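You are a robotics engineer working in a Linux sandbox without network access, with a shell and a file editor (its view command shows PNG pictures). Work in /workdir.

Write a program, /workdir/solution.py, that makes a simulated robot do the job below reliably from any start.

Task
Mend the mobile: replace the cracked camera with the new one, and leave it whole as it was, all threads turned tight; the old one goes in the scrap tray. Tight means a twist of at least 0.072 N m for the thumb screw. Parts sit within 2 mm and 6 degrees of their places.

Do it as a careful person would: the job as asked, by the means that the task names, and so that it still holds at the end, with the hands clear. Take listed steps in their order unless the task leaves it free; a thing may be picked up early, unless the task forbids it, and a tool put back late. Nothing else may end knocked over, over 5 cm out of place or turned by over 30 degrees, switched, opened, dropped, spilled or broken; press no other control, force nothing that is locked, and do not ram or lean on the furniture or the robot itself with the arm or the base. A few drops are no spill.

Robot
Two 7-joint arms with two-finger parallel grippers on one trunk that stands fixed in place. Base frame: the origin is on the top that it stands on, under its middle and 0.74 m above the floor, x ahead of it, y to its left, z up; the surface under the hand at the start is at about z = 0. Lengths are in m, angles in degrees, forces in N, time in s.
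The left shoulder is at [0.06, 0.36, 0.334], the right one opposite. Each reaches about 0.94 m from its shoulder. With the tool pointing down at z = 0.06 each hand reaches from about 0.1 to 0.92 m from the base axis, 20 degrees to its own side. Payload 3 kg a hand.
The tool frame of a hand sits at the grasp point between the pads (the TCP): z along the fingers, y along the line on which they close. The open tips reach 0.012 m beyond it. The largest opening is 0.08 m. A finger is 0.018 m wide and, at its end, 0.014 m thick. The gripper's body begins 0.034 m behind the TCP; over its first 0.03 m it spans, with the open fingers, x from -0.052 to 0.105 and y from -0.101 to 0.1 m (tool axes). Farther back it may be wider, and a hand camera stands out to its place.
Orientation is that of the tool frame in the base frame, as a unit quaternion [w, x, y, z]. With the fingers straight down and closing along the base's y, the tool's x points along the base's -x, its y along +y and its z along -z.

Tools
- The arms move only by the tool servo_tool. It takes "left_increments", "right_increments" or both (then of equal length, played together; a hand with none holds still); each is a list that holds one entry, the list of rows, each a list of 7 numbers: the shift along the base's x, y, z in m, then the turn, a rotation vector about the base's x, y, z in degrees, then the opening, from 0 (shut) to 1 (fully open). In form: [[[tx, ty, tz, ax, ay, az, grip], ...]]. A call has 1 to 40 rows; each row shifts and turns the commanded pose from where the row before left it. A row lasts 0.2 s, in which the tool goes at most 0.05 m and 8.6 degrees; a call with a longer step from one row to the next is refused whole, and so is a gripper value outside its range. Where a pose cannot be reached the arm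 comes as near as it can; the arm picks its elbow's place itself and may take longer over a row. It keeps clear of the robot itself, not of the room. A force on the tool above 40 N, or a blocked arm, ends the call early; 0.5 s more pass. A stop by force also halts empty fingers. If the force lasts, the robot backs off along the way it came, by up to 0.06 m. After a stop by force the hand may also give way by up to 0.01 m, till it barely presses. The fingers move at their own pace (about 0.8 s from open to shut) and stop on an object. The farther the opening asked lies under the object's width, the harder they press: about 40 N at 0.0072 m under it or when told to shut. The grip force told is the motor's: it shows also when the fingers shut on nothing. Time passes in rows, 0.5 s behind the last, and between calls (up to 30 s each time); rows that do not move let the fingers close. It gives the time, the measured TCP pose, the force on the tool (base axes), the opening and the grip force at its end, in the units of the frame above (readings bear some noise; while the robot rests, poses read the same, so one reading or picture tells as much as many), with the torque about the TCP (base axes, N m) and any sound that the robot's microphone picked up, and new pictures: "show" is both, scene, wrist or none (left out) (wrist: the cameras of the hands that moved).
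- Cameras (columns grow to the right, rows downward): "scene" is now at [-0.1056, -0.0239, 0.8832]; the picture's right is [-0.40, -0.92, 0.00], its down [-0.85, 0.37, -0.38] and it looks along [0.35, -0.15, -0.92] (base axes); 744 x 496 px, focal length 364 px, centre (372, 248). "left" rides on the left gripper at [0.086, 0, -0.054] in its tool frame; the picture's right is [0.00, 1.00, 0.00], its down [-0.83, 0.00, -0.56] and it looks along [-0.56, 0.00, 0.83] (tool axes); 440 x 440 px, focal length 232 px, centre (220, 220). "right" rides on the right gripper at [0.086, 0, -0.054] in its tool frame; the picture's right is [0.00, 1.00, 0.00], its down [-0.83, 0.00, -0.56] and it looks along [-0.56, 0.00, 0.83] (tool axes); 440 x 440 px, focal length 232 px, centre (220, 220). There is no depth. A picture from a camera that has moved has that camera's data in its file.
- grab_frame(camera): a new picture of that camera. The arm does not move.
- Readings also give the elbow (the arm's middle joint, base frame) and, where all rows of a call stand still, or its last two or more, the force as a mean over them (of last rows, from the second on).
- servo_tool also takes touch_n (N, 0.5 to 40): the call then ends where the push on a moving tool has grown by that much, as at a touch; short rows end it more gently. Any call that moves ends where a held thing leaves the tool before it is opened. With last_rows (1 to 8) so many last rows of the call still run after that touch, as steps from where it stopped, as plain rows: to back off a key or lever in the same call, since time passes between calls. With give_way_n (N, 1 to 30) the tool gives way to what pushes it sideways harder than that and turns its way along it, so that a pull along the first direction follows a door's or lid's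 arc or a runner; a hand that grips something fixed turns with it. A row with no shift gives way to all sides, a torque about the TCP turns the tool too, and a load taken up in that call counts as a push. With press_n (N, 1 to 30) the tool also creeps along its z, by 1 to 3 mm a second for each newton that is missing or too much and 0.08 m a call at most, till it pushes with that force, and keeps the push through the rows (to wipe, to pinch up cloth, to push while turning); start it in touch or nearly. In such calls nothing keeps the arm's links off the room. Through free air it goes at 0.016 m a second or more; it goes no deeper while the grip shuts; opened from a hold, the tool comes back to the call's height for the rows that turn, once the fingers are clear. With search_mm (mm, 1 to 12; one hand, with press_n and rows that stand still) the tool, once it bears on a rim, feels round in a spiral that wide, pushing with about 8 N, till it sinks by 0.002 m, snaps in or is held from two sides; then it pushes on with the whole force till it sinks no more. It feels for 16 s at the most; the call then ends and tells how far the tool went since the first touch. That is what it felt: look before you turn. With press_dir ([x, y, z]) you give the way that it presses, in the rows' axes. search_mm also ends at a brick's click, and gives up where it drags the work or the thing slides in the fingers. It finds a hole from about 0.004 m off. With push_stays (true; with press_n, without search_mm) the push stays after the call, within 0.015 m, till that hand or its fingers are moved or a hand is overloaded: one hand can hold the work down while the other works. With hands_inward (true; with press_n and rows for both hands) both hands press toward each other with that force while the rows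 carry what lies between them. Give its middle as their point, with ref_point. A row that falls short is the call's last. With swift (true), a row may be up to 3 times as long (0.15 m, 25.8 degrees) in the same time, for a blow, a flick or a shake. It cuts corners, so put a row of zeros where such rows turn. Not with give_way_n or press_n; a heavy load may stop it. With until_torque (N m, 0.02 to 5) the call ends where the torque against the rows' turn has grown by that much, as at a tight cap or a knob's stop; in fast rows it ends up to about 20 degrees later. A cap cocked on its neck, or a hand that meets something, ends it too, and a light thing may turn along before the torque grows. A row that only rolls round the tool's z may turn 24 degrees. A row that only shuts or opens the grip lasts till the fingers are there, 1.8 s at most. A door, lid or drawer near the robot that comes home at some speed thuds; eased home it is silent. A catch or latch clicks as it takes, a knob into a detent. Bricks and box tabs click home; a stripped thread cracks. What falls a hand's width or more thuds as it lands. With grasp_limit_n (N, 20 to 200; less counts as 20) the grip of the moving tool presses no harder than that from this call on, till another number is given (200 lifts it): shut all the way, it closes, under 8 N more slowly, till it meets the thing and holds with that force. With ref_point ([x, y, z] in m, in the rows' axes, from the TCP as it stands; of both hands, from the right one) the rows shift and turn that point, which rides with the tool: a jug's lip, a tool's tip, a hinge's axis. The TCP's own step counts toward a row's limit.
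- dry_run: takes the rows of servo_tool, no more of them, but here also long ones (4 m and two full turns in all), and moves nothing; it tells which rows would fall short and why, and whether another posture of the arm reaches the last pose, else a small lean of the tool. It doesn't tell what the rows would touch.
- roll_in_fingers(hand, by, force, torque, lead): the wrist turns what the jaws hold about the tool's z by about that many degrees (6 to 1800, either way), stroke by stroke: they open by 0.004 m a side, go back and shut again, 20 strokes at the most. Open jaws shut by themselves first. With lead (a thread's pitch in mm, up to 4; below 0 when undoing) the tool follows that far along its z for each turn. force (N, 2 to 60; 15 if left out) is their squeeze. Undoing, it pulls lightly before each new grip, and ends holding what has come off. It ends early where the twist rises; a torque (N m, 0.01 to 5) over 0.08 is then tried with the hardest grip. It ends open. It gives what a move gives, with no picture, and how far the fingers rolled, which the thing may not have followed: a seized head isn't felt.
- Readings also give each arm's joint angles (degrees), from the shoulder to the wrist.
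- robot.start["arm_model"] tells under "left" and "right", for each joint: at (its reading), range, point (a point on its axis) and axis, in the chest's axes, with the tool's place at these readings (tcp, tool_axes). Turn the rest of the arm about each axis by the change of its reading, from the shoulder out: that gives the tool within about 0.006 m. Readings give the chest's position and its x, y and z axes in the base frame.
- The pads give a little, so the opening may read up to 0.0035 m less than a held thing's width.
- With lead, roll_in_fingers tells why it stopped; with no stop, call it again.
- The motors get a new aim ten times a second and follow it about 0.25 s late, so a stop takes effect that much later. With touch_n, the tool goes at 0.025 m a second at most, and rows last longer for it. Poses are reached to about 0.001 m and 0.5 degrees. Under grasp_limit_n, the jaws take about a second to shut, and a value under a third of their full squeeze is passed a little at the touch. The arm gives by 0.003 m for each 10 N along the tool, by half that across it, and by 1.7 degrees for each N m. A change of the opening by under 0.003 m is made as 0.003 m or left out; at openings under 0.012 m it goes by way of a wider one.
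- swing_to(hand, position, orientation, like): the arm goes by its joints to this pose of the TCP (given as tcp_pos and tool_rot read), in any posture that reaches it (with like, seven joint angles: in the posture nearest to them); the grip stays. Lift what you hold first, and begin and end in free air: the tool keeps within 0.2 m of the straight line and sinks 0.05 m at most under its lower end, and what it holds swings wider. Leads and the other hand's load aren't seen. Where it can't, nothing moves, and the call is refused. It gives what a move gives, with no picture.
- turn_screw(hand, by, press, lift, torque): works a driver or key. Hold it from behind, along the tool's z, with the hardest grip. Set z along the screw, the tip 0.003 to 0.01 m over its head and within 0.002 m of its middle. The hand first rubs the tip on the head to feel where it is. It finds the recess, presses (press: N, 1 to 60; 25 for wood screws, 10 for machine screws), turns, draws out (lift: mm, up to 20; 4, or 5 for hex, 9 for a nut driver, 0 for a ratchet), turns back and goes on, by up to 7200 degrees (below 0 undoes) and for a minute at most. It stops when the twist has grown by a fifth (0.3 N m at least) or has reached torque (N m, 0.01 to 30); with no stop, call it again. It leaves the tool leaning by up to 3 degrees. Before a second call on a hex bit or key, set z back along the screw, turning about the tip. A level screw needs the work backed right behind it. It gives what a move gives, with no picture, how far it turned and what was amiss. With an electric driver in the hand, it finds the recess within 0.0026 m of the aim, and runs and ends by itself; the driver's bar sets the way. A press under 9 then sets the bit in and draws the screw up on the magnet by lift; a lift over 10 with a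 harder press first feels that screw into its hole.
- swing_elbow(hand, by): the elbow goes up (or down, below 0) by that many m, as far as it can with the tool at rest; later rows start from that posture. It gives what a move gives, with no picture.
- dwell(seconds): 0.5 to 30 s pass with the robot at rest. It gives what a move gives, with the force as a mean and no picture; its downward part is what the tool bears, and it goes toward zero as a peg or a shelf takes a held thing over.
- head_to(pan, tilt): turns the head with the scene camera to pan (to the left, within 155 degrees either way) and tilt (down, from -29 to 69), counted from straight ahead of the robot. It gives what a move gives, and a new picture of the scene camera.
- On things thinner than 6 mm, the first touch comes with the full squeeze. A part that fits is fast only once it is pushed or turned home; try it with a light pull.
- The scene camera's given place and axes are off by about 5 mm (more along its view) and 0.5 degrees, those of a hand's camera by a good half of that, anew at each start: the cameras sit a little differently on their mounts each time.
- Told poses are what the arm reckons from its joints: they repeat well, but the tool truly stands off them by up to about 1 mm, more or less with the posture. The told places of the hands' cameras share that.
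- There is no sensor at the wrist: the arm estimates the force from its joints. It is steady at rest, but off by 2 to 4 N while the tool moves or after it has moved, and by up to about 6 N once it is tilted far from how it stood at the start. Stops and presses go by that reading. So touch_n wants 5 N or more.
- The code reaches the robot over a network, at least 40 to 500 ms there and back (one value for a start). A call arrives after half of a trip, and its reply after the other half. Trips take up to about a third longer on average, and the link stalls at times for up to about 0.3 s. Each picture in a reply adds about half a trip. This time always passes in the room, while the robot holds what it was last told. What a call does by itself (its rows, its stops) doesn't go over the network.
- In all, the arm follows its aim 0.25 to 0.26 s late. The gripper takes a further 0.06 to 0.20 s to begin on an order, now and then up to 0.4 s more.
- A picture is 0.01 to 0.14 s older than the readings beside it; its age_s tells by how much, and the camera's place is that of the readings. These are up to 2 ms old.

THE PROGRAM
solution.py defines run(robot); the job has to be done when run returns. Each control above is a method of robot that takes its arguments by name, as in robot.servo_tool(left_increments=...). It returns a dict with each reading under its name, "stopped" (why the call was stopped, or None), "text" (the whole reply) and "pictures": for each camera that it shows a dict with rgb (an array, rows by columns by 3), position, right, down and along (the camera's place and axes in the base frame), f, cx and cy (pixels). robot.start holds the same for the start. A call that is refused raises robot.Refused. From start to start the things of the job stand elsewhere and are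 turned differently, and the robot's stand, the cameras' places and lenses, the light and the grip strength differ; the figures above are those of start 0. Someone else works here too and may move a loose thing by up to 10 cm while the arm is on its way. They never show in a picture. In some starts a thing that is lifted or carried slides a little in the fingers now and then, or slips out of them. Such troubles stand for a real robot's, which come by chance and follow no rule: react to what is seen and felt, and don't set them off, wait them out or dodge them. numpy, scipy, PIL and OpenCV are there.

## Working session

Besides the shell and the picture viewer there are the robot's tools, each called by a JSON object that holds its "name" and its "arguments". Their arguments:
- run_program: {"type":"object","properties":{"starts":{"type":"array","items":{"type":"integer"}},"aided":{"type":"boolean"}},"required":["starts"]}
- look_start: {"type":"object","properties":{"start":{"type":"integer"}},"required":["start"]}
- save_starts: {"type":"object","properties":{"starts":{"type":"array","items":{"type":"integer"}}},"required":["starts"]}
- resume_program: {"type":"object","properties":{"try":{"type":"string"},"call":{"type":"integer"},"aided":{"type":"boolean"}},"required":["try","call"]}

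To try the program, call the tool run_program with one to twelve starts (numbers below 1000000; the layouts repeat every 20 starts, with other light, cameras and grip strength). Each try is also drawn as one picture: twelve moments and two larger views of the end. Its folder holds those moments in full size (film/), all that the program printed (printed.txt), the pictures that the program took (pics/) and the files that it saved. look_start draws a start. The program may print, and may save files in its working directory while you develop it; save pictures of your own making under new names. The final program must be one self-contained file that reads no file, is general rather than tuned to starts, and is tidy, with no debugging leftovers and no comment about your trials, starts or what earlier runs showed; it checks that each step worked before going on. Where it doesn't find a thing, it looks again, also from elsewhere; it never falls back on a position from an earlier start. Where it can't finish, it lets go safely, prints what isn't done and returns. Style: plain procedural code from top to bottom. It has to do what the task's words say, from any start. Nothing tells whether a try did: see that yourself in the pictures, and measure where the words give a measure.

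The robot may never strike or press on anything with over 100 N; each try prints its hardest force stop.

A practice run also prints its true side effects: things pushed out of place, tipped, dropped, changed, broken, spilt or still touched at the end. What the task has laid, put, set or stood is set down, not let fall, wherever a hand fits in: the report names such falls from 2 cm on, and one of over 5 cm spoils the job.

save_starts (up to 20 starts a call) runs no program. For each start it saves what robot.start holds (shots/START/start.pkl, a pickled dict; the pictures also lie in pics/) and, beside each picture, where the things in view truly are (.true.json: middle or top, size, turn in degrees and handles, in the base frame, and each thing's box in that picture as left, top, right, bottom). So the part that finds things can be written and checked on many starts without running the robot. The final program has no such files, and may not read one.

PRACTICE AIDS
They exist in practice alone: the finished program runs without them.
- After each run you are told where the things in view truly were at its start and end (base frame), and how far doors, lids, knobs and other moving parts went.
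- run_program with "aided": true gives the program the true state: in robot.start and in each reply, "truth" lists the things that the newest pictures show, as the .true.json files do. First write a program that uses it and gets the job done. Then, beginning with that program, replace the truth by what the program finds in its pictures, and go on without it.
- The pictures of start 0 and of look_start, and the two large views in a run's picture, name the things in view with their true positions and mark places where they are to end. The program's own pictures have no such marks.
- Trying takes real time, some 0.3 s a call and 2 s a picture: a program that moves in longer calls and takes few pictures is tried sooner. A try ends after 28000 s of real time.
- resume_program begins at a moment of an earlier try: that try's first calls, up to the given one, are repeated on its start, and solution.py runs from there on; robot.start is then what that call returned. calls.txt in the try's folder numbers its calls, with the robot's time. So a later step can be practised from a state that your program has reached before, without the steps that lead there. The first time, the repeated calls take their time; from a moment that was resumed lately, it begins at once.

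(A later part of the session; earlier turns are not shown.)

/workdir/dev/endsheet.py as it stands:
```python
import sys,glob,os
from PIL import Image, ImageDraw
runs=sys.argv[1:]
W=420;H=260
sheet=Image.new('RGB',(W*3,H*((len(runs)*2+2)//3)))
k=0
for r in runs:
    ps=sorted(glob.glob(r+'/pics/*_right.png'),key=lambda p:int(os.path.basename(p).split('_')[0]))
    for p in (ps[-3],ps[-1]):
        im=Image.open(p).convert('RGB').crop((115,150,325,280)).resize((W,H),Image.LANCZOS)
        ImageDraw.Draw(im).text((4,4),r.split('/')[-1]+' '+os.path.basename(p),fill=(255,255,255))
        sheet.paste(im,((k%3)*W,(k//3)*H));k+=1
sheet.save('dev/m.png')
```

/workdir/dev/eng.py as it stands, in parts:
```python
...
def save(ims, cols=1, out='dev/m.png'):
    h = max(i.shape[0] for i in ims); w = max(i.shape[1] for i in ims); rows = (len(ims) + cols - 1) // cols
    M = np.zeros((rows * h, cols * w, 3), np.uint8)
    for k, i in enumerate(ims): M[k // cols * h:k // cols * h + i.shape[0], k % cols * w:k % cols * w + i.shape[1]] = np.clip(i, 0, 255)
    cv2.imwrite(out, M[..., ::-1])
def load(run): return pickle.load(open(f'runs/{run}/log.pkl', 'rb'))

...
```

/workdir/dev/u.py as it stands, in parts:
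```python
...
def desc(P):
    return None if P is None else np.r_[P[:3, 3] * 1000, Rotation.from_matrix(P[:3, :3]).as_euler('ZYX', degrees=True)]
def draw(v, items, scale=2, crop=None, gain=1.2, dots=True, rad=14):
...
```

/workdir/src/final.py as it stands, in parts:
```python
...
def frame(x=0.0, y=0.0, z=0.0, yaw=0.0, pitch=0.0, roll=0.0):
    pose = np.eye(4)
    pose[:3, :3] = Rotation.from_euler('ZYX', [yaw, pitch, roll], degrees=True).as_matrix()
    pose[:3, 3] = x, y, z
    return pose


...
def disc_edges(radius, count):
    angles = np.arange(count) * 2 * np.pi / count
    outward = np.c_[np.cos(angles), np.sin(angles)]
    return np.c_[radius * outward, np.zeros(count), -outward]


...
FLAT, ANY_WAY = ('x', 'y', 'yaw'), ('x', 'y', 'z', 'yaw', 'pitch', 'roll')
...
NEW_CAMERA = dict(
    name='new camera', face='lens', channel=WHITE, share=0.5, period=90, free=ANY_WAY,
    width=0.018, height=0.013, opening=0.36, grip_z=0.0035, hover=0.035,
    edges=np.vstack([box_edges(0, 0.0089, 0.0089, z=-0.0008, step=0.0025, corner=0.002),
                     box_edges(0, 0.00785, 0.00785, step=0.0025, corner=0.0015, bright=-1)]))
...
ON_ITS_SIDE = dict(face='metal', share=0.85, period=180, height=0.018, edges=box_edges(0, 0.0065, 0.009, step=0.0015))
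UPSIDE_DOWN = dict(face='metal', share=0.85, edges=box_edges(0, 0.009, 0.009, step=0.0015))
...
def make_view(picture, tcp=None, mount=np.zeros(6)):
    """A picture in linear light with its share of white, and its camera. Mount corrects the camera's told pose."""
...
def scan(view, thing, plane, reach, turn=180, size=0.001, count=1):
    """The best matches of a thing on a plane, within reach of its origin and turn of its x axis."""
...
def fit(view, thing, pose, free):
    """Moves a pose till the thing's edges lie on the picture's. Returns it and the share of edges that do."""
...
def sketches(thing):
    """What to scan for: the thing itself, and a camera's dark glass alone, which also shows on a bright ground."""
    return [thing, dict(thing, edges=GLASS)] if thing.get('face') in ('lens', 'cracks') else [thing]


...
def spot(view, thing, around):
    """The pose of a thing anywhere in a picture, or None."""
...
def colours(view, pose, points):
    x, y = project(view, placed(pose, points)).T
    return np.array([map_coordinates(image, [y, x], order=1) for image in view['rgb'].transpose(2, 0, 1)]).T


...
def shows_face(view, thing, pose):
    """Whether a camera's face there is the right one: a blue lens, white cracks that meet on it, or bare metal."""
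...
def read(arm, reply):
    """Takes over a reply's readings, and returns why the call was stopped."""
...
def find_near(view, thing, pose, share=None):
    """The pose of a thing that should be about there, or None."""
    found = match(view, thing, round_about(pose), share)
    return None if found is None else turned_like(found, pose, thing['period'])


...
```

View /workdir/dev/m.png

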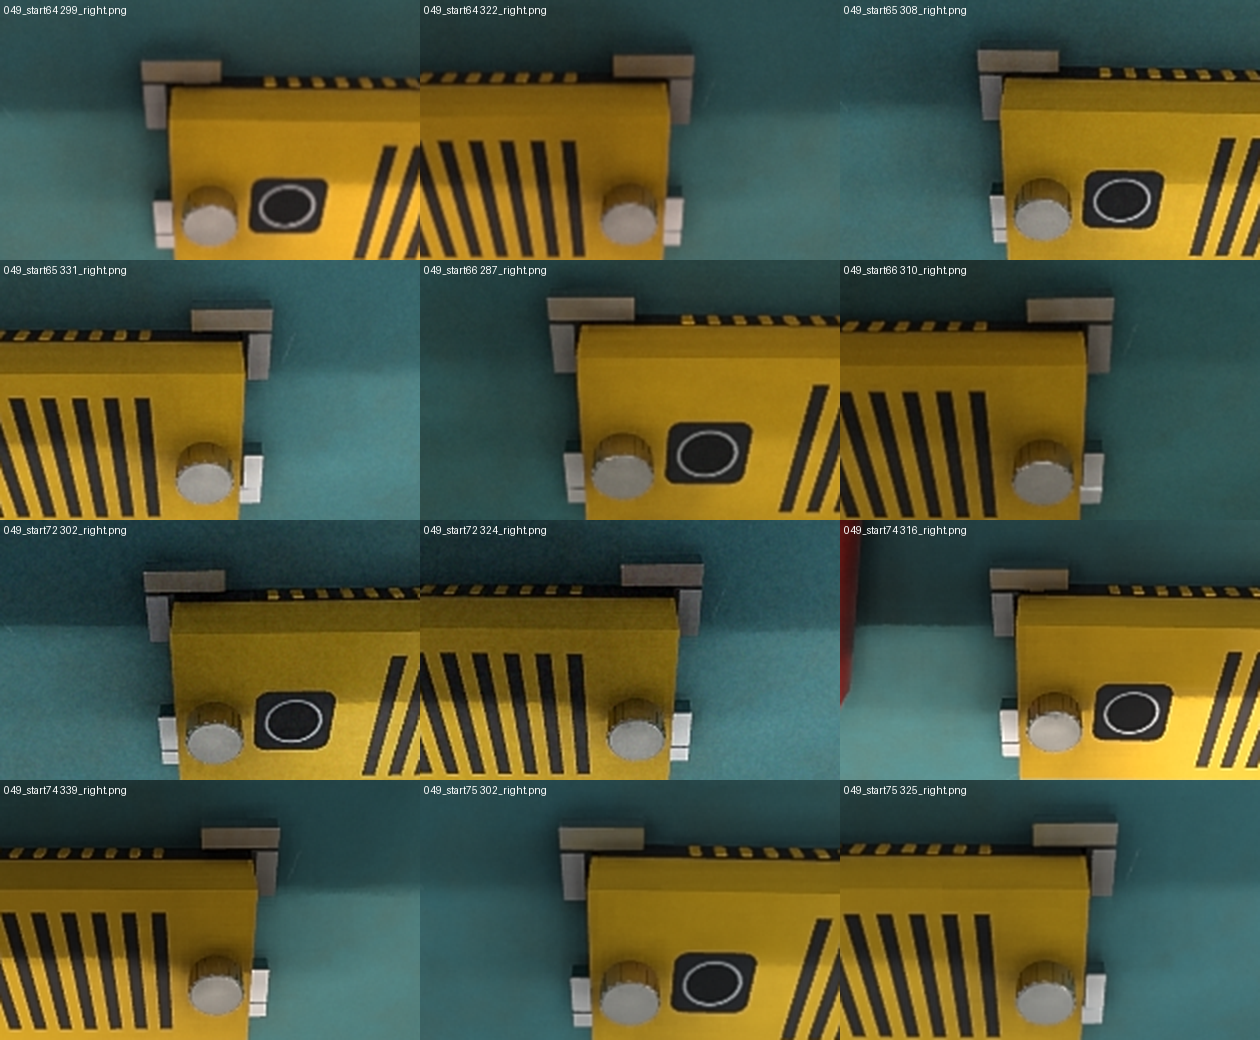

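{"name": "run_program", "arguments": {"starts": [76,77,78,60,61,62,63], "aided": false}}

```text
start 76: the program ran to its end; ended at 589 s after 276 calls; force stops 0; side effects: none; picture: runs/050_start76/film.png
truly, at the start (base frame, m): new camera middle [0.191, -0.125, 0.013], turned -71.0 degrees; yellow back cover middle [0.295, 0.03, 0.023], turned -90.0 degrees; thumb screw middle [0.295, 0.086, 0.032], turned -90.0 degrees; thumb screw middle [0.295, -0.025, 0.032], turned -90.0 degrees; scrap top [0.375, -0.19, 0.01], turned -90.0 degrees; rugged mobile leaflet middle [0.58, 0.044, 0.133], turned -88.0 degrees; scrap tray middle [0.375, -0.19, 0.017], turned -90.0 degrees
truly, at the end (base frame, m): thick phone battery middle [0.295, 0.048, 0.021], turned -90.0 degrees; new camera middle [0.295, -0.003, 0.022], turned -1.0 degrees; yellow back cover middle [0.295, 0.029, 0.023], turned -91.0 degrees; thumb screw middle [0.294, -0.026, 0.032], turned 112.0 degrees; cracked camera middle [0.376, -0.191, 0.017], turned -31.0 degrees; scrap top [0.375, -0.19, 0.01], turned -90.0 degrees
The mobile is mended.

start 77: the program ran to its end; ended at 644 s after 285 calls; force stops 0; side effects: none; picture: runs/050_start77/film.png
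truly, at the start (base frame, m): new camera middle [0.221, -0.082, 0.013], turned 18.0 degrees; yellow back cover middle [0.295, 0.03, 0.023], turned -90.0 degrees; thumb screw middle [0.295, 0.086, 0.032], turned -90.0 degrees; thumb screw middle [0.295, -0.025, 0.032], turned -90.0 degrees; scrap top [0.267, -0.203, 0.01], turned 154.0 degrees; rugged mobile leaflet middle [0.581, 0.016, 0.133], turned -92.0 degrees; teal work mat middle [0.31, 0.03, 0.008], turned -90.0 degrees; rugged mobile middle [0.295, 0.03, 0.018], turned -90.0 degrees
truly, at the end (base frame, m): thick phone battery middle [0.296, 0.047, 0.021], turned -91.0 degrees; new camera middle [0.295, -0.003, 0.022], turned -1.0 degrees; yellow back cover middle [0.296, 0.03, 0.023], turned -91.0 degrees; thumb screw middle [0.296, 0.085, 0.032], turned 100.0 degrees; thumb screw middle [0.294, -0.026, 0.032], turned 95.0 degrees; cracked camera middle [0.267, -0.204, 0.017], turned -116.0 degrees; scrap top [0.267, -0.203, 0.01], turned 154.0 degrees
The mobile is mended.

start 78: the program ran to its end; ended at 605 s after 272 calls; force stops 0; side effects: none; picture: runs/050_start78/film.png
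truly, at the start (base frame, m): new camera middle [0.203, 0.122, 0.013], turned -26.0 degrees; yellow back cover middle [0.295, 0.03, 0.023], turned -90.0 degrees; scrap top [0.375, -0.19, 0.01], turned -90.0 degrees; rugged mobile leaflet middle [0.58, 0.015, 0.133], turned -89.0 degrees; scrap tray middle [0.375, -0.19, 0.017], turned -90.0 degrees; teal work mat middle [0.31, 0.03, 0.008], turned -90.0 degrees; rugged mobile middle [0.295, 0.03, 0.018], turned -90.0 degrees
truly, at the end (base frame, m): yellow back cover middle [0.295, 0.029, 0.023], turned -91.0 degrees; cracked camera middle [0.375, -0.191, 0.017], turned -30.0 degrees; scrap top [0.375, -0.19, 0.01], turned -90.0 degrees
The mobile is mended.

start 60: the program ran to its end; ended at 607 s after 267 calls; force stops 0; side effects: none; picture: runs/050_start60/film.png
truly, at the start (base frame, m): new camera middle [0.192, 0.036, 0.013], turned -38.0 degrees; yellow back cover middle [0.295, -0.02, 0.023], turned -90.0 degrees; thumb screw middle [0.295, 0.036, 0.032], turned -90.0 degrees; scrap top [0.253, -0.256, 0.01], turned 31.0 degrees; rugged mobile leaflet middle [0.58, -0.008, 0.133], turned -90.0 degrees; scrap tray middle [0.253, -0.256, 0.017], turned 31.0 degrees
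truly, at the end (base frame, m): thick phone battery middle [0.296, -0.001, 0.021], turned -91.0 degrees; new camera middle [0.295, -0.053, 0.022], turned -1.0 degrees; yellow back cover middle [0.295, -0.019, 0.023], turned -91.0 degrees; thumb screw middle [0.294, -0.075, 0.032], turned 73.0 degrees; cracked camera middle [0.254, -0.257, 0.017], turned -119.0 degrees; scrap top [0.253, -0.256, 0.01], turned 31.0 degrees
The mobile is mended.

start 61: the program ran to its end; ended at 679 s after 315 calls; force stops 0; side effects: none; picture: runs/050_start61/film.png
truly, at the start (base frame, m): new camera middle [0.162, -0.102, 0.013], turned -5.0 degrees; yellow back cover middle [0.295, 0.08, 0.023], turned -90.0 degrees; thumb screw middle [0.295, 0.136, 0.032], turned -90.0 degrees; scrap top [0.254, -0.112, 0.01], turned -114.0 degrees; rugged mobile leaflet middle [0.578, 0.106, 0.133], turned -89.0 degrees; scrap tray middle [0.254, -0.112, 0.017], turned -114.0 degrees; teal work mat middle [0.31, 0.08, 0.008], turned -90.0 degrees; rugged mobile middle [0.295, 0.08, 0.018], turned -90.0 degrees
truly, at the end (base frame, m): thick phone battery middle [0.296, 0.098, 0.021], turned -91.0 degrees; new camera middle [0.294, 0.047, 0.022], turned 89.0 degrees; yellow back cover middle [0.295, 0.08, 0.023], turned -91.0 degrees; thumb screw middle [0.296, 0.136, 0.032], turned 96.0 degrees; thumb screw middle [0.294, 0.025, 0.032], turned 110.0 degrees; cracked camera middle [0.255, -0.112, 0.017], turned -54.0 degrees; scrap top [0.254, -0.112, 0.01], turned -113.0 degrees
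The mobile is mended.

start 62: the program ran to its end; ended at 631 s after 281 calls; force stops 0; side effects: none; picture: runs/050_start62/film.png
truly, at the start (base frame, m): new camera middle [0.271, -0.042, 0.013], turned -92.0 degrees; yellow back cover middle [0.345, -0.02, 0.023], turned -90.0 degrees; scrap top [0.303, -0.154, 0.01], turned -82.0 degrees; rugged mobile leaflet middle [0.634, -0.018, 0.133], turned -91.0 degrees; teal work mat middle [0.36, -0.02, 0.008], turned -90.0 degrees; rugged mobile middle [0.345, -0.02, 0.018], turned -90.0 degrees
truly, at the end (base frame, m): thick phone battery middle [0.346, -0.003, 0.021], turned -91.0 degrees; new camera middle [0.345, -0.054, 0.022], turned -91.0 degrees; yellow back cover middle [0.345, -0.02, 0.023], turned -91.0 degrees; thumb screw middle [0.344, -0.076, 0.032], turned 93.0 degrees; cracked camera middle [0.302, -0.154, 0.017], turned -142.0 degrees; scrap top [0.303, -0.154, 0.01], turned -82.0 degrees
The mobile is mended.

start 63: the program ran to its end; ended at 596 s after 273 calls; force stops 0; side effects: none; picture: runs/050_start63/film.png
truly, at the start (base frame, m): new camera middle [0.294, -0.124, 0.013], turned 69.0 degrees; yellow back cover middle [0.345, -0.02, 0.023], turned -90.0 degrees; scrap top [0.216, -0.203, 0.01], turned 13.0 degrees; rugged mobile leaflet middle [0.64, -0.025, 0.133], turned -90.0 degrees
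truly, at the end (base frame, m): thick phone battery middle [0.345, -0.003, 0.021], turned -91.0 degrees; new camera middle [0.345, -0.054, 0.022], turned 89.0 degrees; yellow back cover middle [0.345, -0.021, 0.023], turned -91.0 degrees; thumb screw middle [0.344, -0.076, 0.032], turned 81.0 degrees; cracked camera middle [0.216, -0.204, 0.017], turned -107.0 degrees; scrap top [0.216, -0.203, 0.01], turned 13.0 degrees
The mobile is mended.
```

```bash
cd /workdir && python3 dev/endsheet.py runs/050_* && cp dev/m.png dev/m1.png; for d in runs/050_* runs/049_*; do echo $d rolls $(grep -c roll_in_fingers $d/calls.txt) pics $(ls $d/pics/*.png | wc -l) $(cat $d/printed.txt); done
cat > dev/allpics.py <<'EOF'
import sys,glob,os
from PIL import Image, ImageDraw
r=sys.argv[1]; a=int(sys.argv[2]); b=int(sys.argv[3])
ps=sorted(glob.glob(r+'/pics/*.png'),key=lambda p:int(os.path.basename(p).split('_')[0]))[a:b]
W=260;n=6
sheet=Image.new('RGB',(W*n,W*((len(ps)+n-1)//n)))
for k,p in enumerate(ps):
    im=Image.open(p).convert('RGB').crop((70,70,370,370)).resize((W,W),Image.LANCZOS)
    ImageDraw.Draw(im).text((4,4),os.path.basename(p),fill=(255,255,255))
    sheet.paste(im,((k%n)*W,(k//n)*W))
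sheet.save(sys.argv[4] if len(sys.argv)>4 else 'dev/m.png')
EOF
python3 dev/allpics.py runs/050_start78 16 46 dev/m2.png; python3 dev/allpics.py runs/050_start61 16 52 dev/m3.png
```

```text
runs/050_start60 rolls 2 pics 50 The mobile is mended.
runs/050_start61 rolls 2 pics 60 The mobile is mended.
runs/050_start62 rolls 2 pics 53 The mobile is mended.
runs/050_start63 rolls 2 pics 50 The mobile is mended.
runs/050_start76 rolls 2 pics 53 The mobile is mended.
runs/050_start77 rolls 2 pics 53 The mobile is mended.
runs/050_start78 rolls 2 pics 51 The mobile is mended.
runs/049_start64 rolls 2 pics 53 The mobile is mended.
runs/049_start65 rolls 2 pics 53 The mobile is mended.
runs/049_start66 rolls 2 pics 50 The mobile is mended.
runs/049_start72 rolls 2 pics 53 The mobile is mended.
runs/049_start74 rolls 2 pics 51 The mobile is mended.
runs/049_start75 rolls 2 pics 53 The mobile is mended.
```

View /workdir/dev/m1.png

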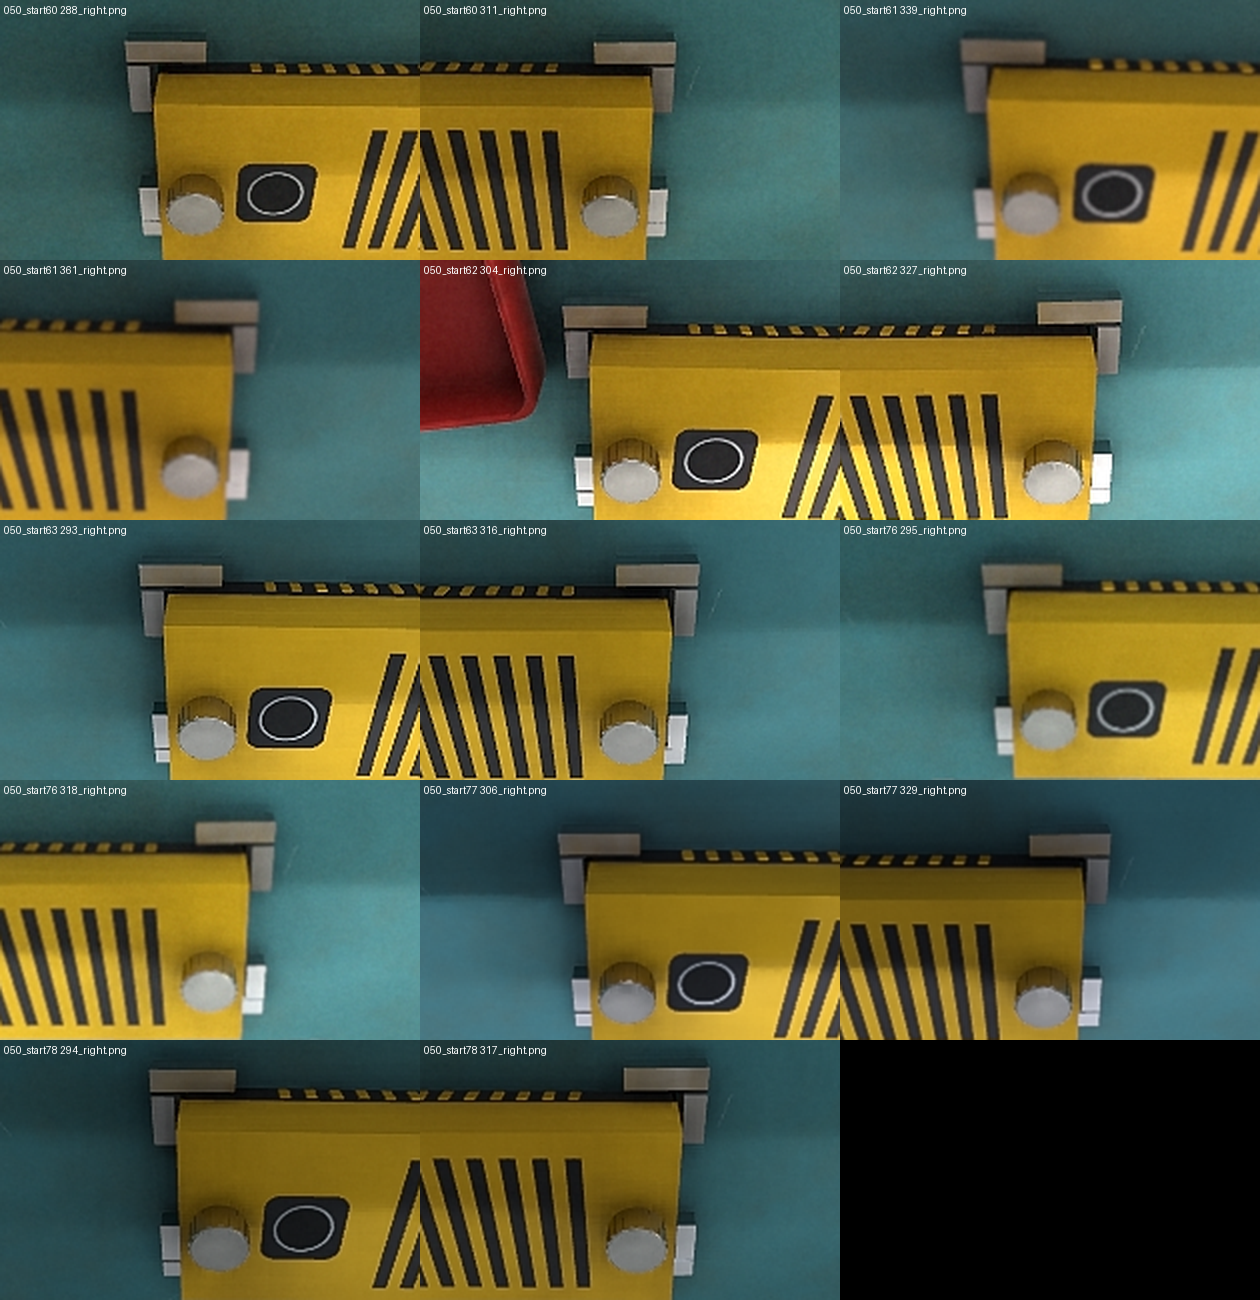

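View /workdir/dev/m2.png

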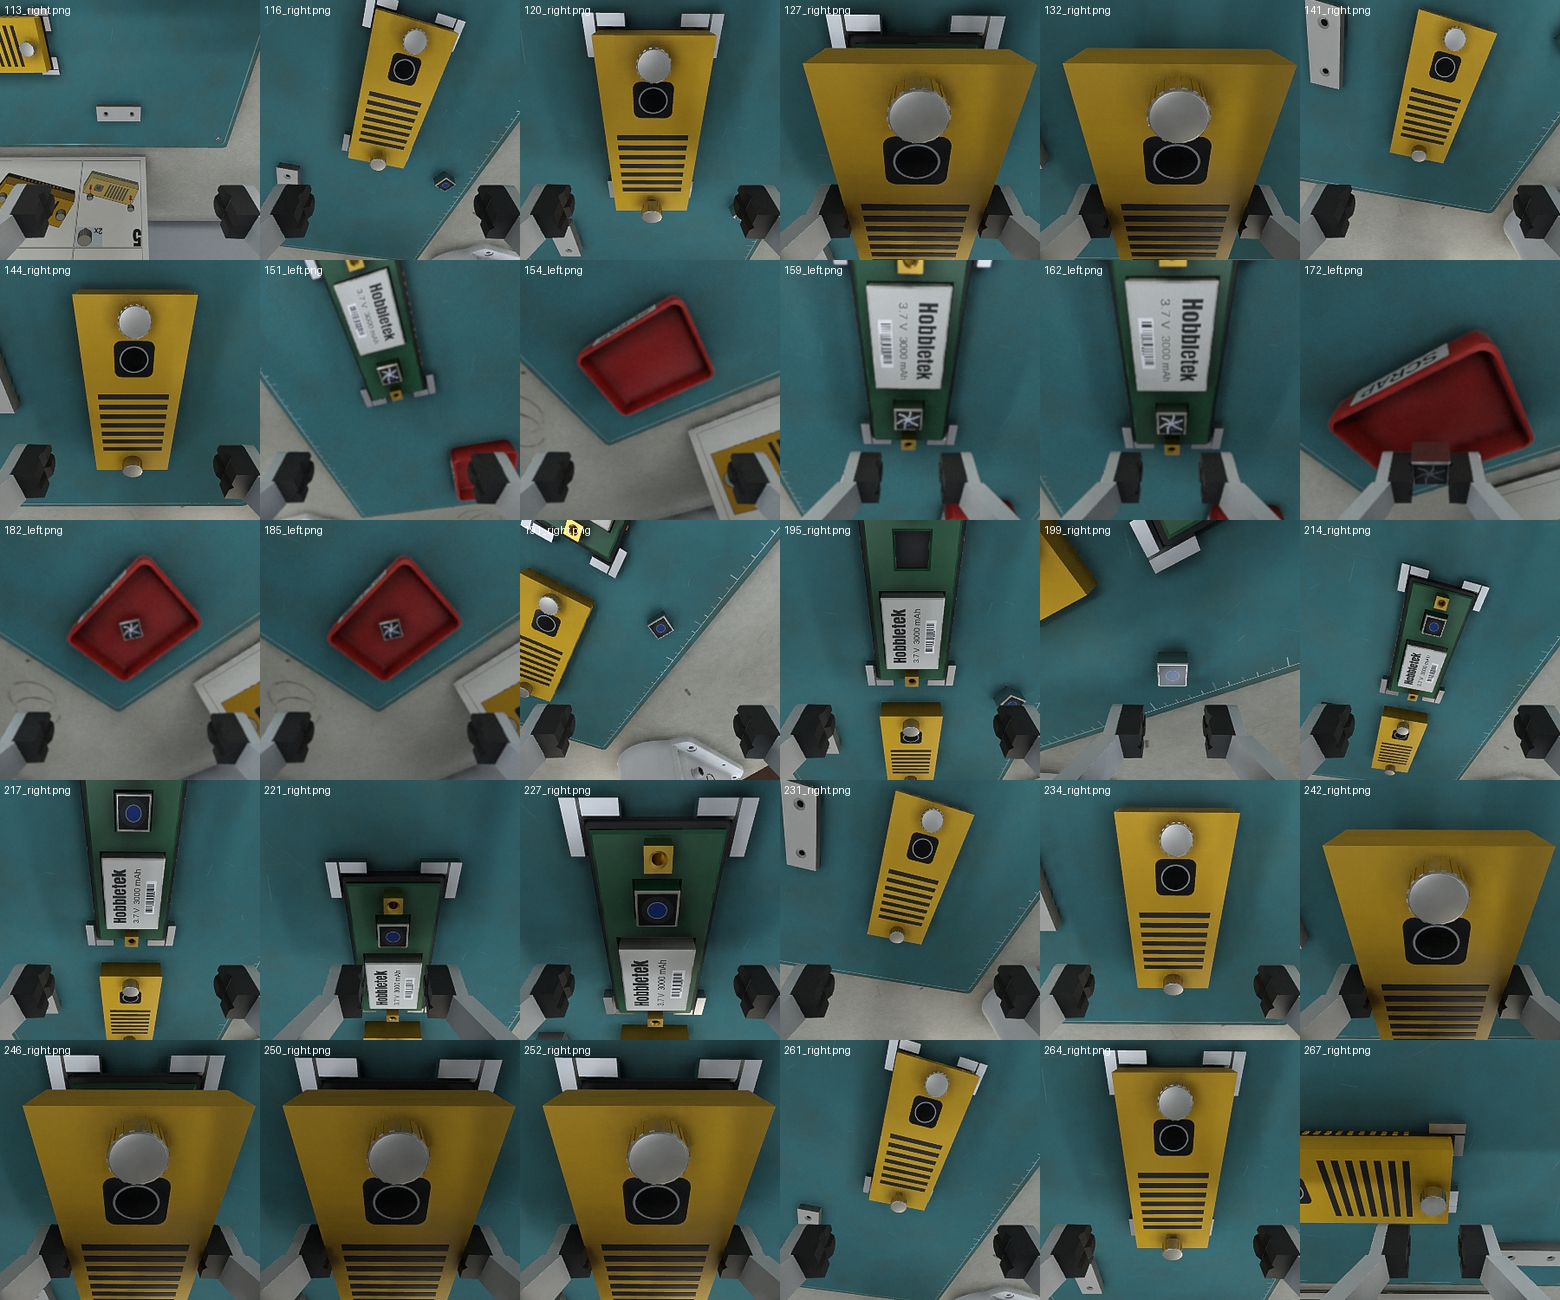

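View /workdir/dev/m3.png

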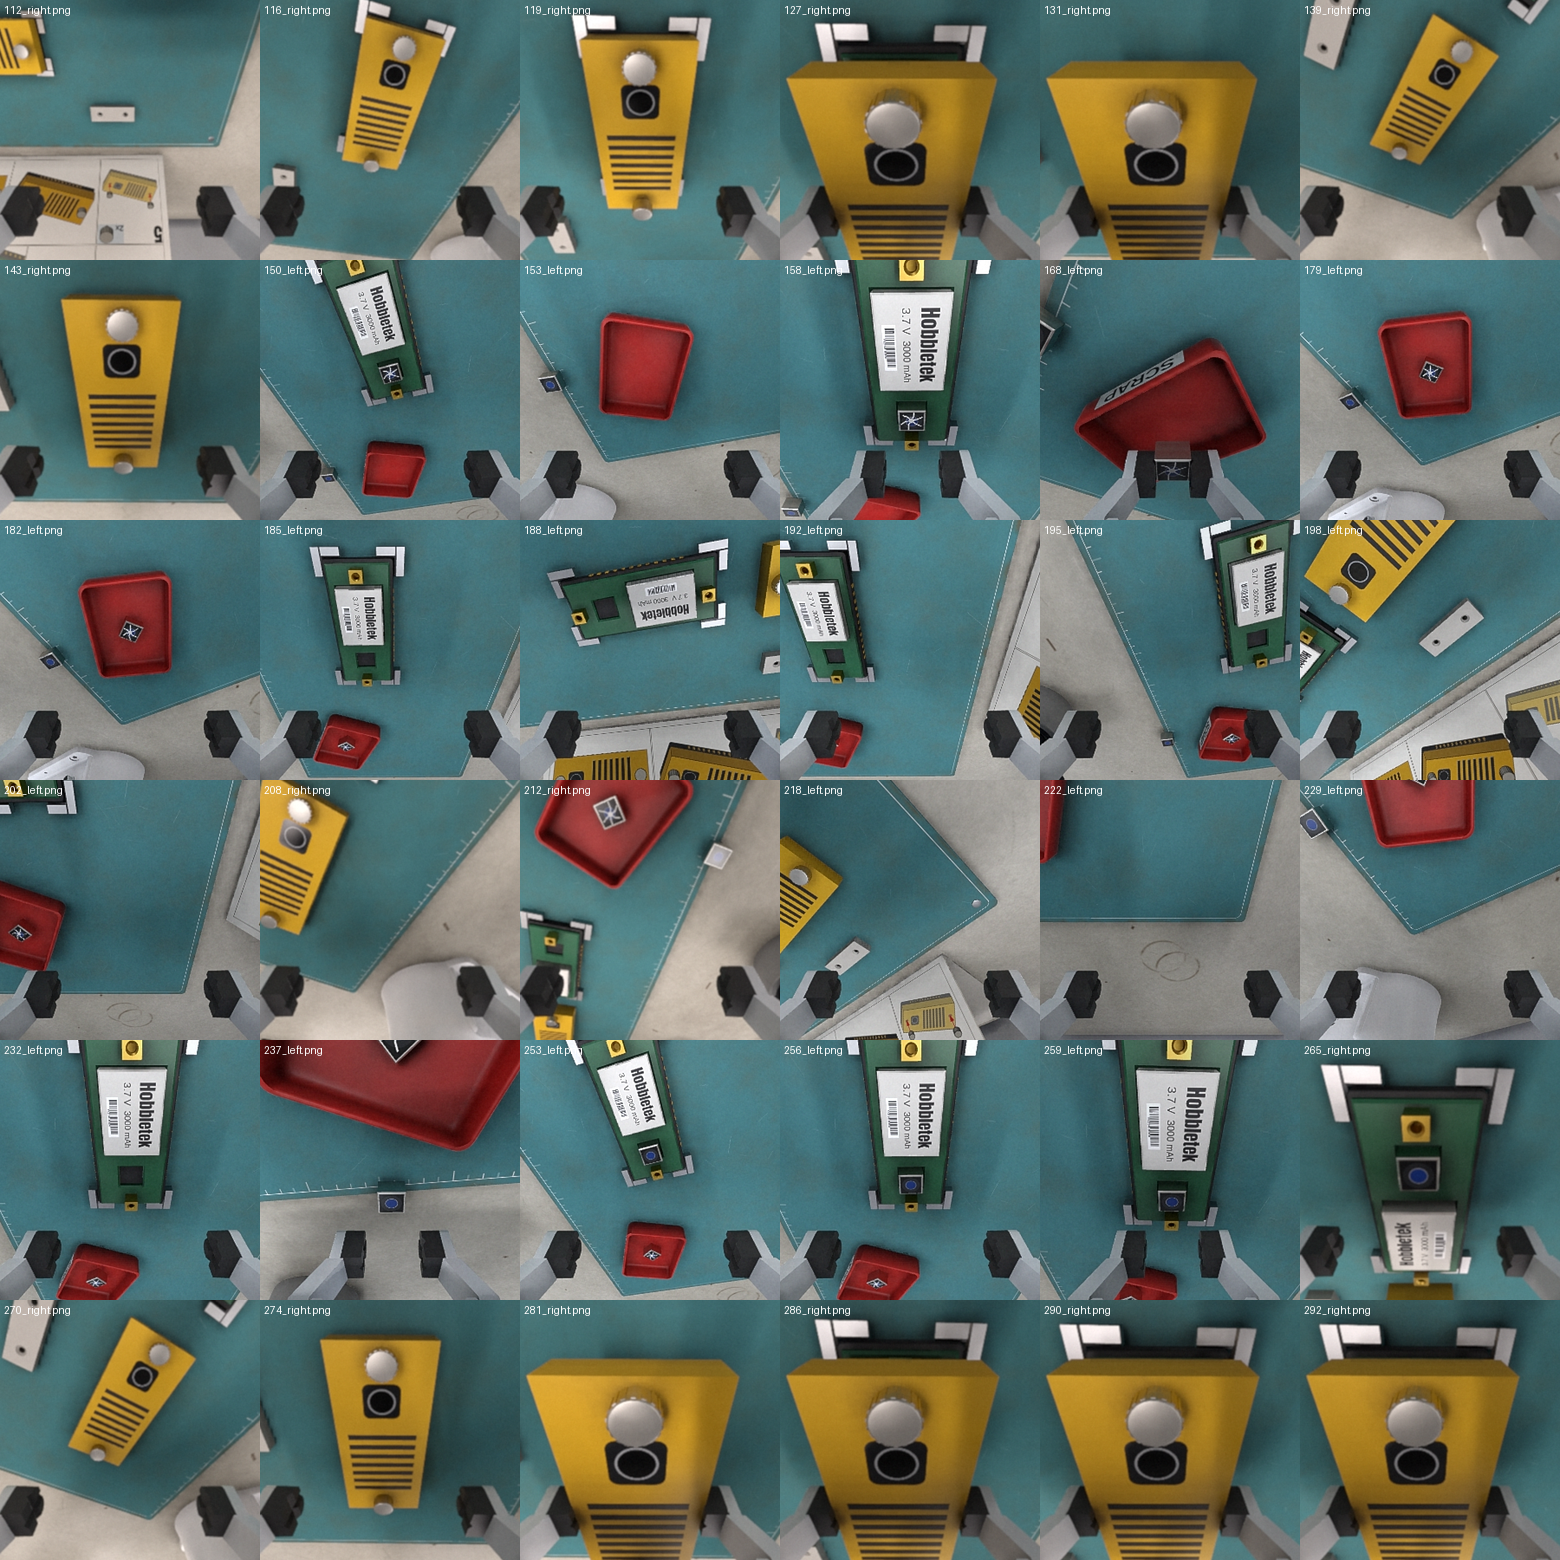

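```bash
cd /workdir && cp -r src src_v050 && cp solution.py solution_13of13.py && cat dev/u.py && cat dev/t25.py && cat src/hook.py && cat runs/050_start61/pics/212_right.json
```

```text
import pickle,sys,glob
exec(open('/workdir/src/final.py').read())
from PIL import Image
np.set_printoptions(precision=2, suppress=True, linewidth=200)
_C={}
def L(run):
    if run not in _C: _C[run]=pickle.load(open(f'/workdir/runs/{run}/log.pkl','rb'))
    return _C[run]
def V(e): return make_view(e['pic'], None if e['pos'] is None else np.array(e['pos']), e['mount'])
def T(e,name):
    r=[t for t in (e['truth'] or []) if t['name']==name]
    return r[0] if r else None
def desc(P):
    return None if P is None else np.r_[P[:3, 3] * 1000, Rotation.from_matrix(P[:3, :3]).as_euler('ZYX', degrees=True)]
def draw(v, items, scale=2, crop=None, gain=1.2, dots=True, rad=14):
    im = np.clip(v['rgb'][...,:3] ** (1 / 2.2) * 255 * gain, 0, 255).astype(np.uint8)
    im = cv2.resize(im, None, fx=scale, fy=scale, interpolation=cv2.INTER_CUBIC)
    for shape, pose in items:
        for u in project(v, placed(pose, shape['edges'][:, :3])):
            u = np.clip(u, -999, 999)
            if dots: cv2.circle(im, (int(((u[0] + 0.5) * scale - 0.5) * 16), int(((u[1] + 0.5) * scale - 0.5) * 16)), rad, (255, 0, 255), -1, cv2.LINE_AA, 4)
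    if crop:
        cx,cy=(crop,crop) if np.isscalar(crop) else crop
        c = project(v, items[0][1][:3, 3]); c = np.clip(c, [cx,cy], [440-cx,440-cy]).astype(int)
        im = im[(c[1] - cy) * scale:(c[1] + cy) * scale, (c[0] - cx) * scale:(c[0] + cx) * scale]
    return np.ascontiguousarray(im)
def sheet(ims,cols,out='/workdir/dev/m.png',labels=None):
    h=max(i.shape[0] for i in ims); w=max(i.shape[1] for i in ims)
    M=np.zeros((h*((len(ims)+cols-1)//cols),w*cols,3),np.uint8)
    for k,i in enumerate(ims):
        i=i.copy()
        if labels: cv2.putText(i,labels[k],(3,14),cv2.FONT_HERSHEY_SIMPLEX,0.5,(255,255,0),1,cv2.LINE_AA)
        M[(k//cols)*h:(k//cols)*h+i.shape[0],(k%cols)*w:(k%cols)*w+i.shape[1]]=i
    Image.fromarray(M).save(out)
# spot and find_near of both cameras on all hand views: misses and false finds
exec(open('/workdir/dev/u.py').read())
import os,collections,time
from multiprocessing import Pool
def work(run):
    out=[]
    for i,e in enumerate(L(run)):
        if not e['truth'] or 'H' not in e: continue
        far='look_over' in e['tag'] or e['tag'].endswith('seek')
        near='inspect' in e['tag'] and 'cover' not in e['tag']
        if not(far or near): continue
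        v=V(e); H=e['H']
        for name,th in (('new camera',NEW_CAMERA),('cracked camera',OLD_CAMERA)):
            t=T(e,name); t=t if t and t['tilt']<40 else None
            c=np.array([*t['centre'][:2],t['foot_top_z'][1]]) if t else None
            t0=time.process_time()
            if far:
                p=spot(v,th,H); vis=False
                if t:
                    u=project(v,c); vis=25<u[0]<415 and 25<u[1]<285 and abs(c[:2]-H[:2,3]).max()<0.15
                    cov=T(e,'yellow back cover')
                    if cov and np.hypot(*(np.array(cov['centre'][:2])-c[:2]))<0.05: vis=False
                tol=0.012
            else:
                vis=bool(t) and np.linalg.norm(c[:2]-H[:2,3])<0.01
                p=find_near(v,th,frame(*H[:2,3],H[2,3]-0.0385,yaw_of(H))); tol=0.0035
            r=('miss' if vis else 'none') if p is None else 'hit' if t and np.linalg.norm(p[:2,3]-c[:2])<tol else 'FALSE'
            out.append((('far ' if far else 'near ')+name,r,f'{run}:{i}',desc(p),c,round(time.process_time()-t0,2)))
    _C.clear()
    return out
runs=[r for r in sorted(os.listdir('runs')) if r.startswith(tuple(sys.argv[1:]))]
with Pool(2) as P: res=sum(P.map(work,runs,1),[])
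print(sorted(collections.Counter((r[0],r[1]) for r in res).items()))
print('time',np.mean([r[-1] for r in res]),max(r[-1] for r in res))
for r in res:
    if r[1] in('miss','FALSE'): print(*r)


# ======== practice-only logging hook
import pickle as _pk, traceback as _tb, sys as _sys
_LOG, _S = [], dict(t=0, truth=None, out=open('trace.txt', 'w', buffering=1))
def _p(*a): print('%6.1f' % _S['t'], *a, file=_S['out'])
def _d(P):
    if P is None: return 'None'
    return '[%.1f %.1f %.1f | %.1f %.1f %.1f]' % (*(P[:3, 3] * 1000), *Rotation.from_matrix(P[:3, :3]).as_euler('ZYX', degrees=True))
def _who(n=2):
    f = _sys._getframe(n); out = []
    while f is not None and len(out) < 3:
        if f.f_code.co_name in _MINE: out.append(f.f_code.co_name)
        f = f.f_back
    return '<'.join(out)
_MINE = {k for k, v in list(globals().items()) if callable(v) and not k.startswith('_')} - {'servo', 'run'}
class _Proxy:
    def __init__(s, r): s._r = r; s.start = r.start; s.Refused = r.Refused; s.n = 0
    def __getattr__(s, k):
        f = getattr(s._r, k)
        def g(**kw):
            r = f(**kw); s.n += 1
            _S['t'] = r.get('time_s', _S['t'])
            if r.get('pictures'): _S['truth'] = r.get('truth'); _S['pic'] = list(r['pictures'].values())[0]
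            h = kw.get('hand') or ('left' if 'left_increments' in kw else 'right' if 'right_increments' in kw else None)
            if h:
                extra = [l for l in r['text'].split('\n') if not l.startswith(('left', 'right', 'time', 'chest', 'head', 'stopped', 'stops so'))]
                _p('  #%d' % s.n, _who(), h[0], r[h + '_tcp_pos'], 'w', r[h + '_gripper_width'], 'F', r[h + '_ft_force'], 'J', [round(j) for j in r[h + '_joint angles']], '!! ' + r['stopped'] if r['stopped'] else '', *(['>>'] + extra if extra else []))
            return r
        return g
_NAMES = {'cover': 'yellow back cover', 'open mobile': 'rugged mobile'}
def _true(name):
    return [(t['centre'][:2], t['foot_top_z'][1], t['yaw'], t['tilt']) for t in _S['truth'] or [] if t['name'] == _NAMES.get(name, name)]
_mv = make_view
def make_view(picture, tcp=None, mount=np.zeros(6)):
    v = _mv(picture, tcp, mount); v['n'] = len(_LOG)
    _LOG.append(dict(tag=_who(), hand='-', pic=picture, pos=None if tcp is None else np.round(tcp, 4).tolist(), mount=mount, truth=_S['truth'], t=_S['t']))
    return v
_look = look
def look(arm):
    v = _look(arm); _LOG[-1].update(hand=arm['side'], H=arm['pose'], in_hand=arm['in_hand'], width=arm['width']); return v
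_fit = fit
def fit(*a):
    r = _fit(*a); _S['share'] = max(_S.get('share', 0), r[1]); return r
def _wrap(name):
    f = globals()[name]
    def g(view, thing, *a, **k):
        _S['share'] = 0
        r = f(view, thing, *a, **k)
        if not (name == 'match' and _sys._getframe(1).f_code.co_name in ('find_near', 'spot', 'calibrate')):
            _p('v%d' % view['n'], name, _who(), thing['name'], _d(r), '%.2f' % _S['share'], 'true', _true(thing['name']))
        return r
    globals()[name] = g
for _n in ('match', 'spot', 'find_near'): _wrap(_n)
def _wrap2(name, show):
    f = globals()[name]
    def g(*a, **k):
        r = f(*a, **k); _p('=', name, show(r, *a)); return r
    globals()[name] = g
_wrap2('calibrate', lambda r, *a: r and (np.round(r[0][:3] * 1000, 1), np.round(np.degrees(r[0][3:]), 2), _d(r[1])))
_wrap2('look_at_screw', lambda r, *a: (r and '%.1f' % (r * 1000), _true('thumb screw')))
_wrap2('shows_tray', lambda r, v, tray, hand: (r, _d(tray), _d(hand)))
_wrap2('comes_free', lambda r, *a: r)
_wrap2('check_load', lambda r, job, arm: (r, _d(arm['in_hand'])))
_wrap2('free_spot', lambda r, *a: _d(r))
_wrap2('inspect', lambda r, job, arm, thing: (r, thing.get('face'), thing['height'], _d(job[thing['name']])))
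_wrap2('set_down', lambda r, job, arm, goal: (r, _d(goal)))
_release = release
def release(arm, thing):
    if thing is COVER and arm['load'] is not None: _p('= release cover at', _d(arm['pose'] @ arm['in_hand']))
    _release(arm, thing)
_wrap2('look_inside', lambda r, job, arm, *a: _d(job['mobile']))
_wrap2('spot_screw', lambda r, views, *a: ([v['n'] for v in views], r and (r[0]['pitch'], _d(r[1])), _true('thumb screw')))
_wrap2('line_up', lambda r, arm, goal, marks: (_d(goal), _d(arm['pose'] @ arm['in_hand']), _d(arm['in_hand'])))
_wrap2('take_leaning', lambda r, job, arm, thing, spot, lean: (_d(spot), _d(arm['pose']), arm['width']))
_run = run
def run(robot):
    try:
        _run(_Proxy(robot))
    except Exception:
        _tb.print_exc(file=_sys.stdout)
    finally:
        _pk.dump(_LOG, open('log.pkl', 'wb'))
{"position": [0.2374, -0.1442, 0.1846], "right": [-0.966, -0.2586, -0.001], "down": [-0.2147, 0.7998, 0.5606], "along": [-0.1442, 0.5417, -0.8281], "f": 231.6, "cx": 220.0, "cy": 220.0, "age_s": 0.048}
```

```bash
cd /workdir && cat > dev/t30.py <<'EOF'
import json,sys
exec(open('src/final.py').read())
from PIL import Image
def P(path):
    j=json.load(open(path.replace('.png','.json')))
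    j['rgb']=np.array(Image.open(path).convert('RGB'))
    return j
p=P('runs/050_start61/pics/212_right.png'); print({k:v for k,v in p.items() if k!='rgb'})
EOF
python3 dev/t30.py
```

```text
{'position': [0.2374, -0.1442, 0.1846], 'right': [-0.966, -0.2586, -0.001], 'down': [-0.2147, 0.7998, 0.5606], 'along': [-0.1442, 0.5417, -0.8281], 'f': 231.6, 'cx': 220.0, 'cy': 220.0, 'age_s': 0.048}
```

```bash
cd /workdir && cat > dev/t30.py <<'EOF'
import json,sys
exec(open('dev/u.py').read())
def P(path):
    j=json.load(open(path.replace('.png','.json')))
    j['rgb']=np.array(Image.open(path).convert('RGB'))
    return make_view(j)
ims=[]
for n,place in (('212_right',frame(0.215,-0.06)),('229_left',frame(0.215,-0.2)),('195_left',frame(0.215,0.08))):
    v=P(f'runs/050_start61/pics/{n}.png')
    true=frame(0.162,-0.102,0.019,-5)
    print(n,'spot',desc(spot(v,NEW_CAMERA,place)),'near',desc(find_near(v,NEW_CAMERA,true)))
    for way in (ON_ITS_SIDE,UPSIDE_DOWN): print('  tumbled',desc(spot(v,dict(NEW_CAMERA,**way),place)))
    for sk in sketches(NEW_CAMERA):
        s,g=scan(v,sk,true,0.015)[0]
        p,seen=fit(v,NEW_CAMERA,g,ANY_WAY)
        ring = disc_edges(0.001, 24)[:, :3]
        glass = colours(v, p, np.vstack([5.2 * ring, 6 * ring])); lens = colours(v, p, np.vstack([ring, 1.8 * ring, 2.6 * ring]))
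        print('  ',round(s,2),desc(p),round(seen,2),shows_face(v,NEW_CAMERA,p),glass.mean(0),lens.mean(0))
    ims.append(draw(v,[(NEW_CAMERA,p)],scale=6,crop=30,gain=1,dots=False))
sheet(ims,3)
EOF
python3 dev/t30.py
```

```text
212_right spot [ 167.12 -103.21   20.42   -4.79   -0.43   -1.22] near [ 167.12 -103.21   20.43   -4.79   -0.44   -1.22]
  tumbled None
  tumbled [ 166.99 -103.14   19.15   -4.98   -0.16   -0.73]
   0.21 [ 167.12 -103.21   20.43   -4.79   -0.44   -1.22] 0.77 True [0.46 0.44 0.44 0.43] [0.48 0.47 0.58 0.47]
   0.42 [ 184.94 -114.71   43.86   27.64  -13.73  -15.23] 0.25 False [0.17 0.18 0.17 0.16] [0.25 0.25 0.23 0.23]
229_left spot [ 158.73 -106.86   14.28   -4.54    2.82   -0.67] near [ 158.73 -106.86   14.28   -4.54    2.82   -0.67]
  tumbled None
  tumbled None
   0.37 [ 158.73 -106.86   14.28   -4.54    2.82   -0.67] 0.9 True [0.08 0.09 0.1  0.08] [0.07 0.11 0.3  0.07]
   0.84 [ 158.73 -106.86   14.28   -4.54    2.82   -0.67] 0.9 True [0.08 0.09 0.1  0.08] [0.07 0.11 0.3  0.07]
195_left spot None near [165.2  -94.97  23.59  -2.84  -3.51   0.24]
  tumbled None
  tumbled None
   0.22 [164.94 -95.88  23.02  -2.91  -3.31   0.14] 0.69 True [0.03 0.04 0.05 0.03] [0.03 0.05 0.17 0.03]
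   0.84 [164.74 -96.59  22.57  -3.08  -3.07   0.07] 0.67 True [0.03 0.04 0.05 0.03] [0.03 0.05 0.17 0.03]
```

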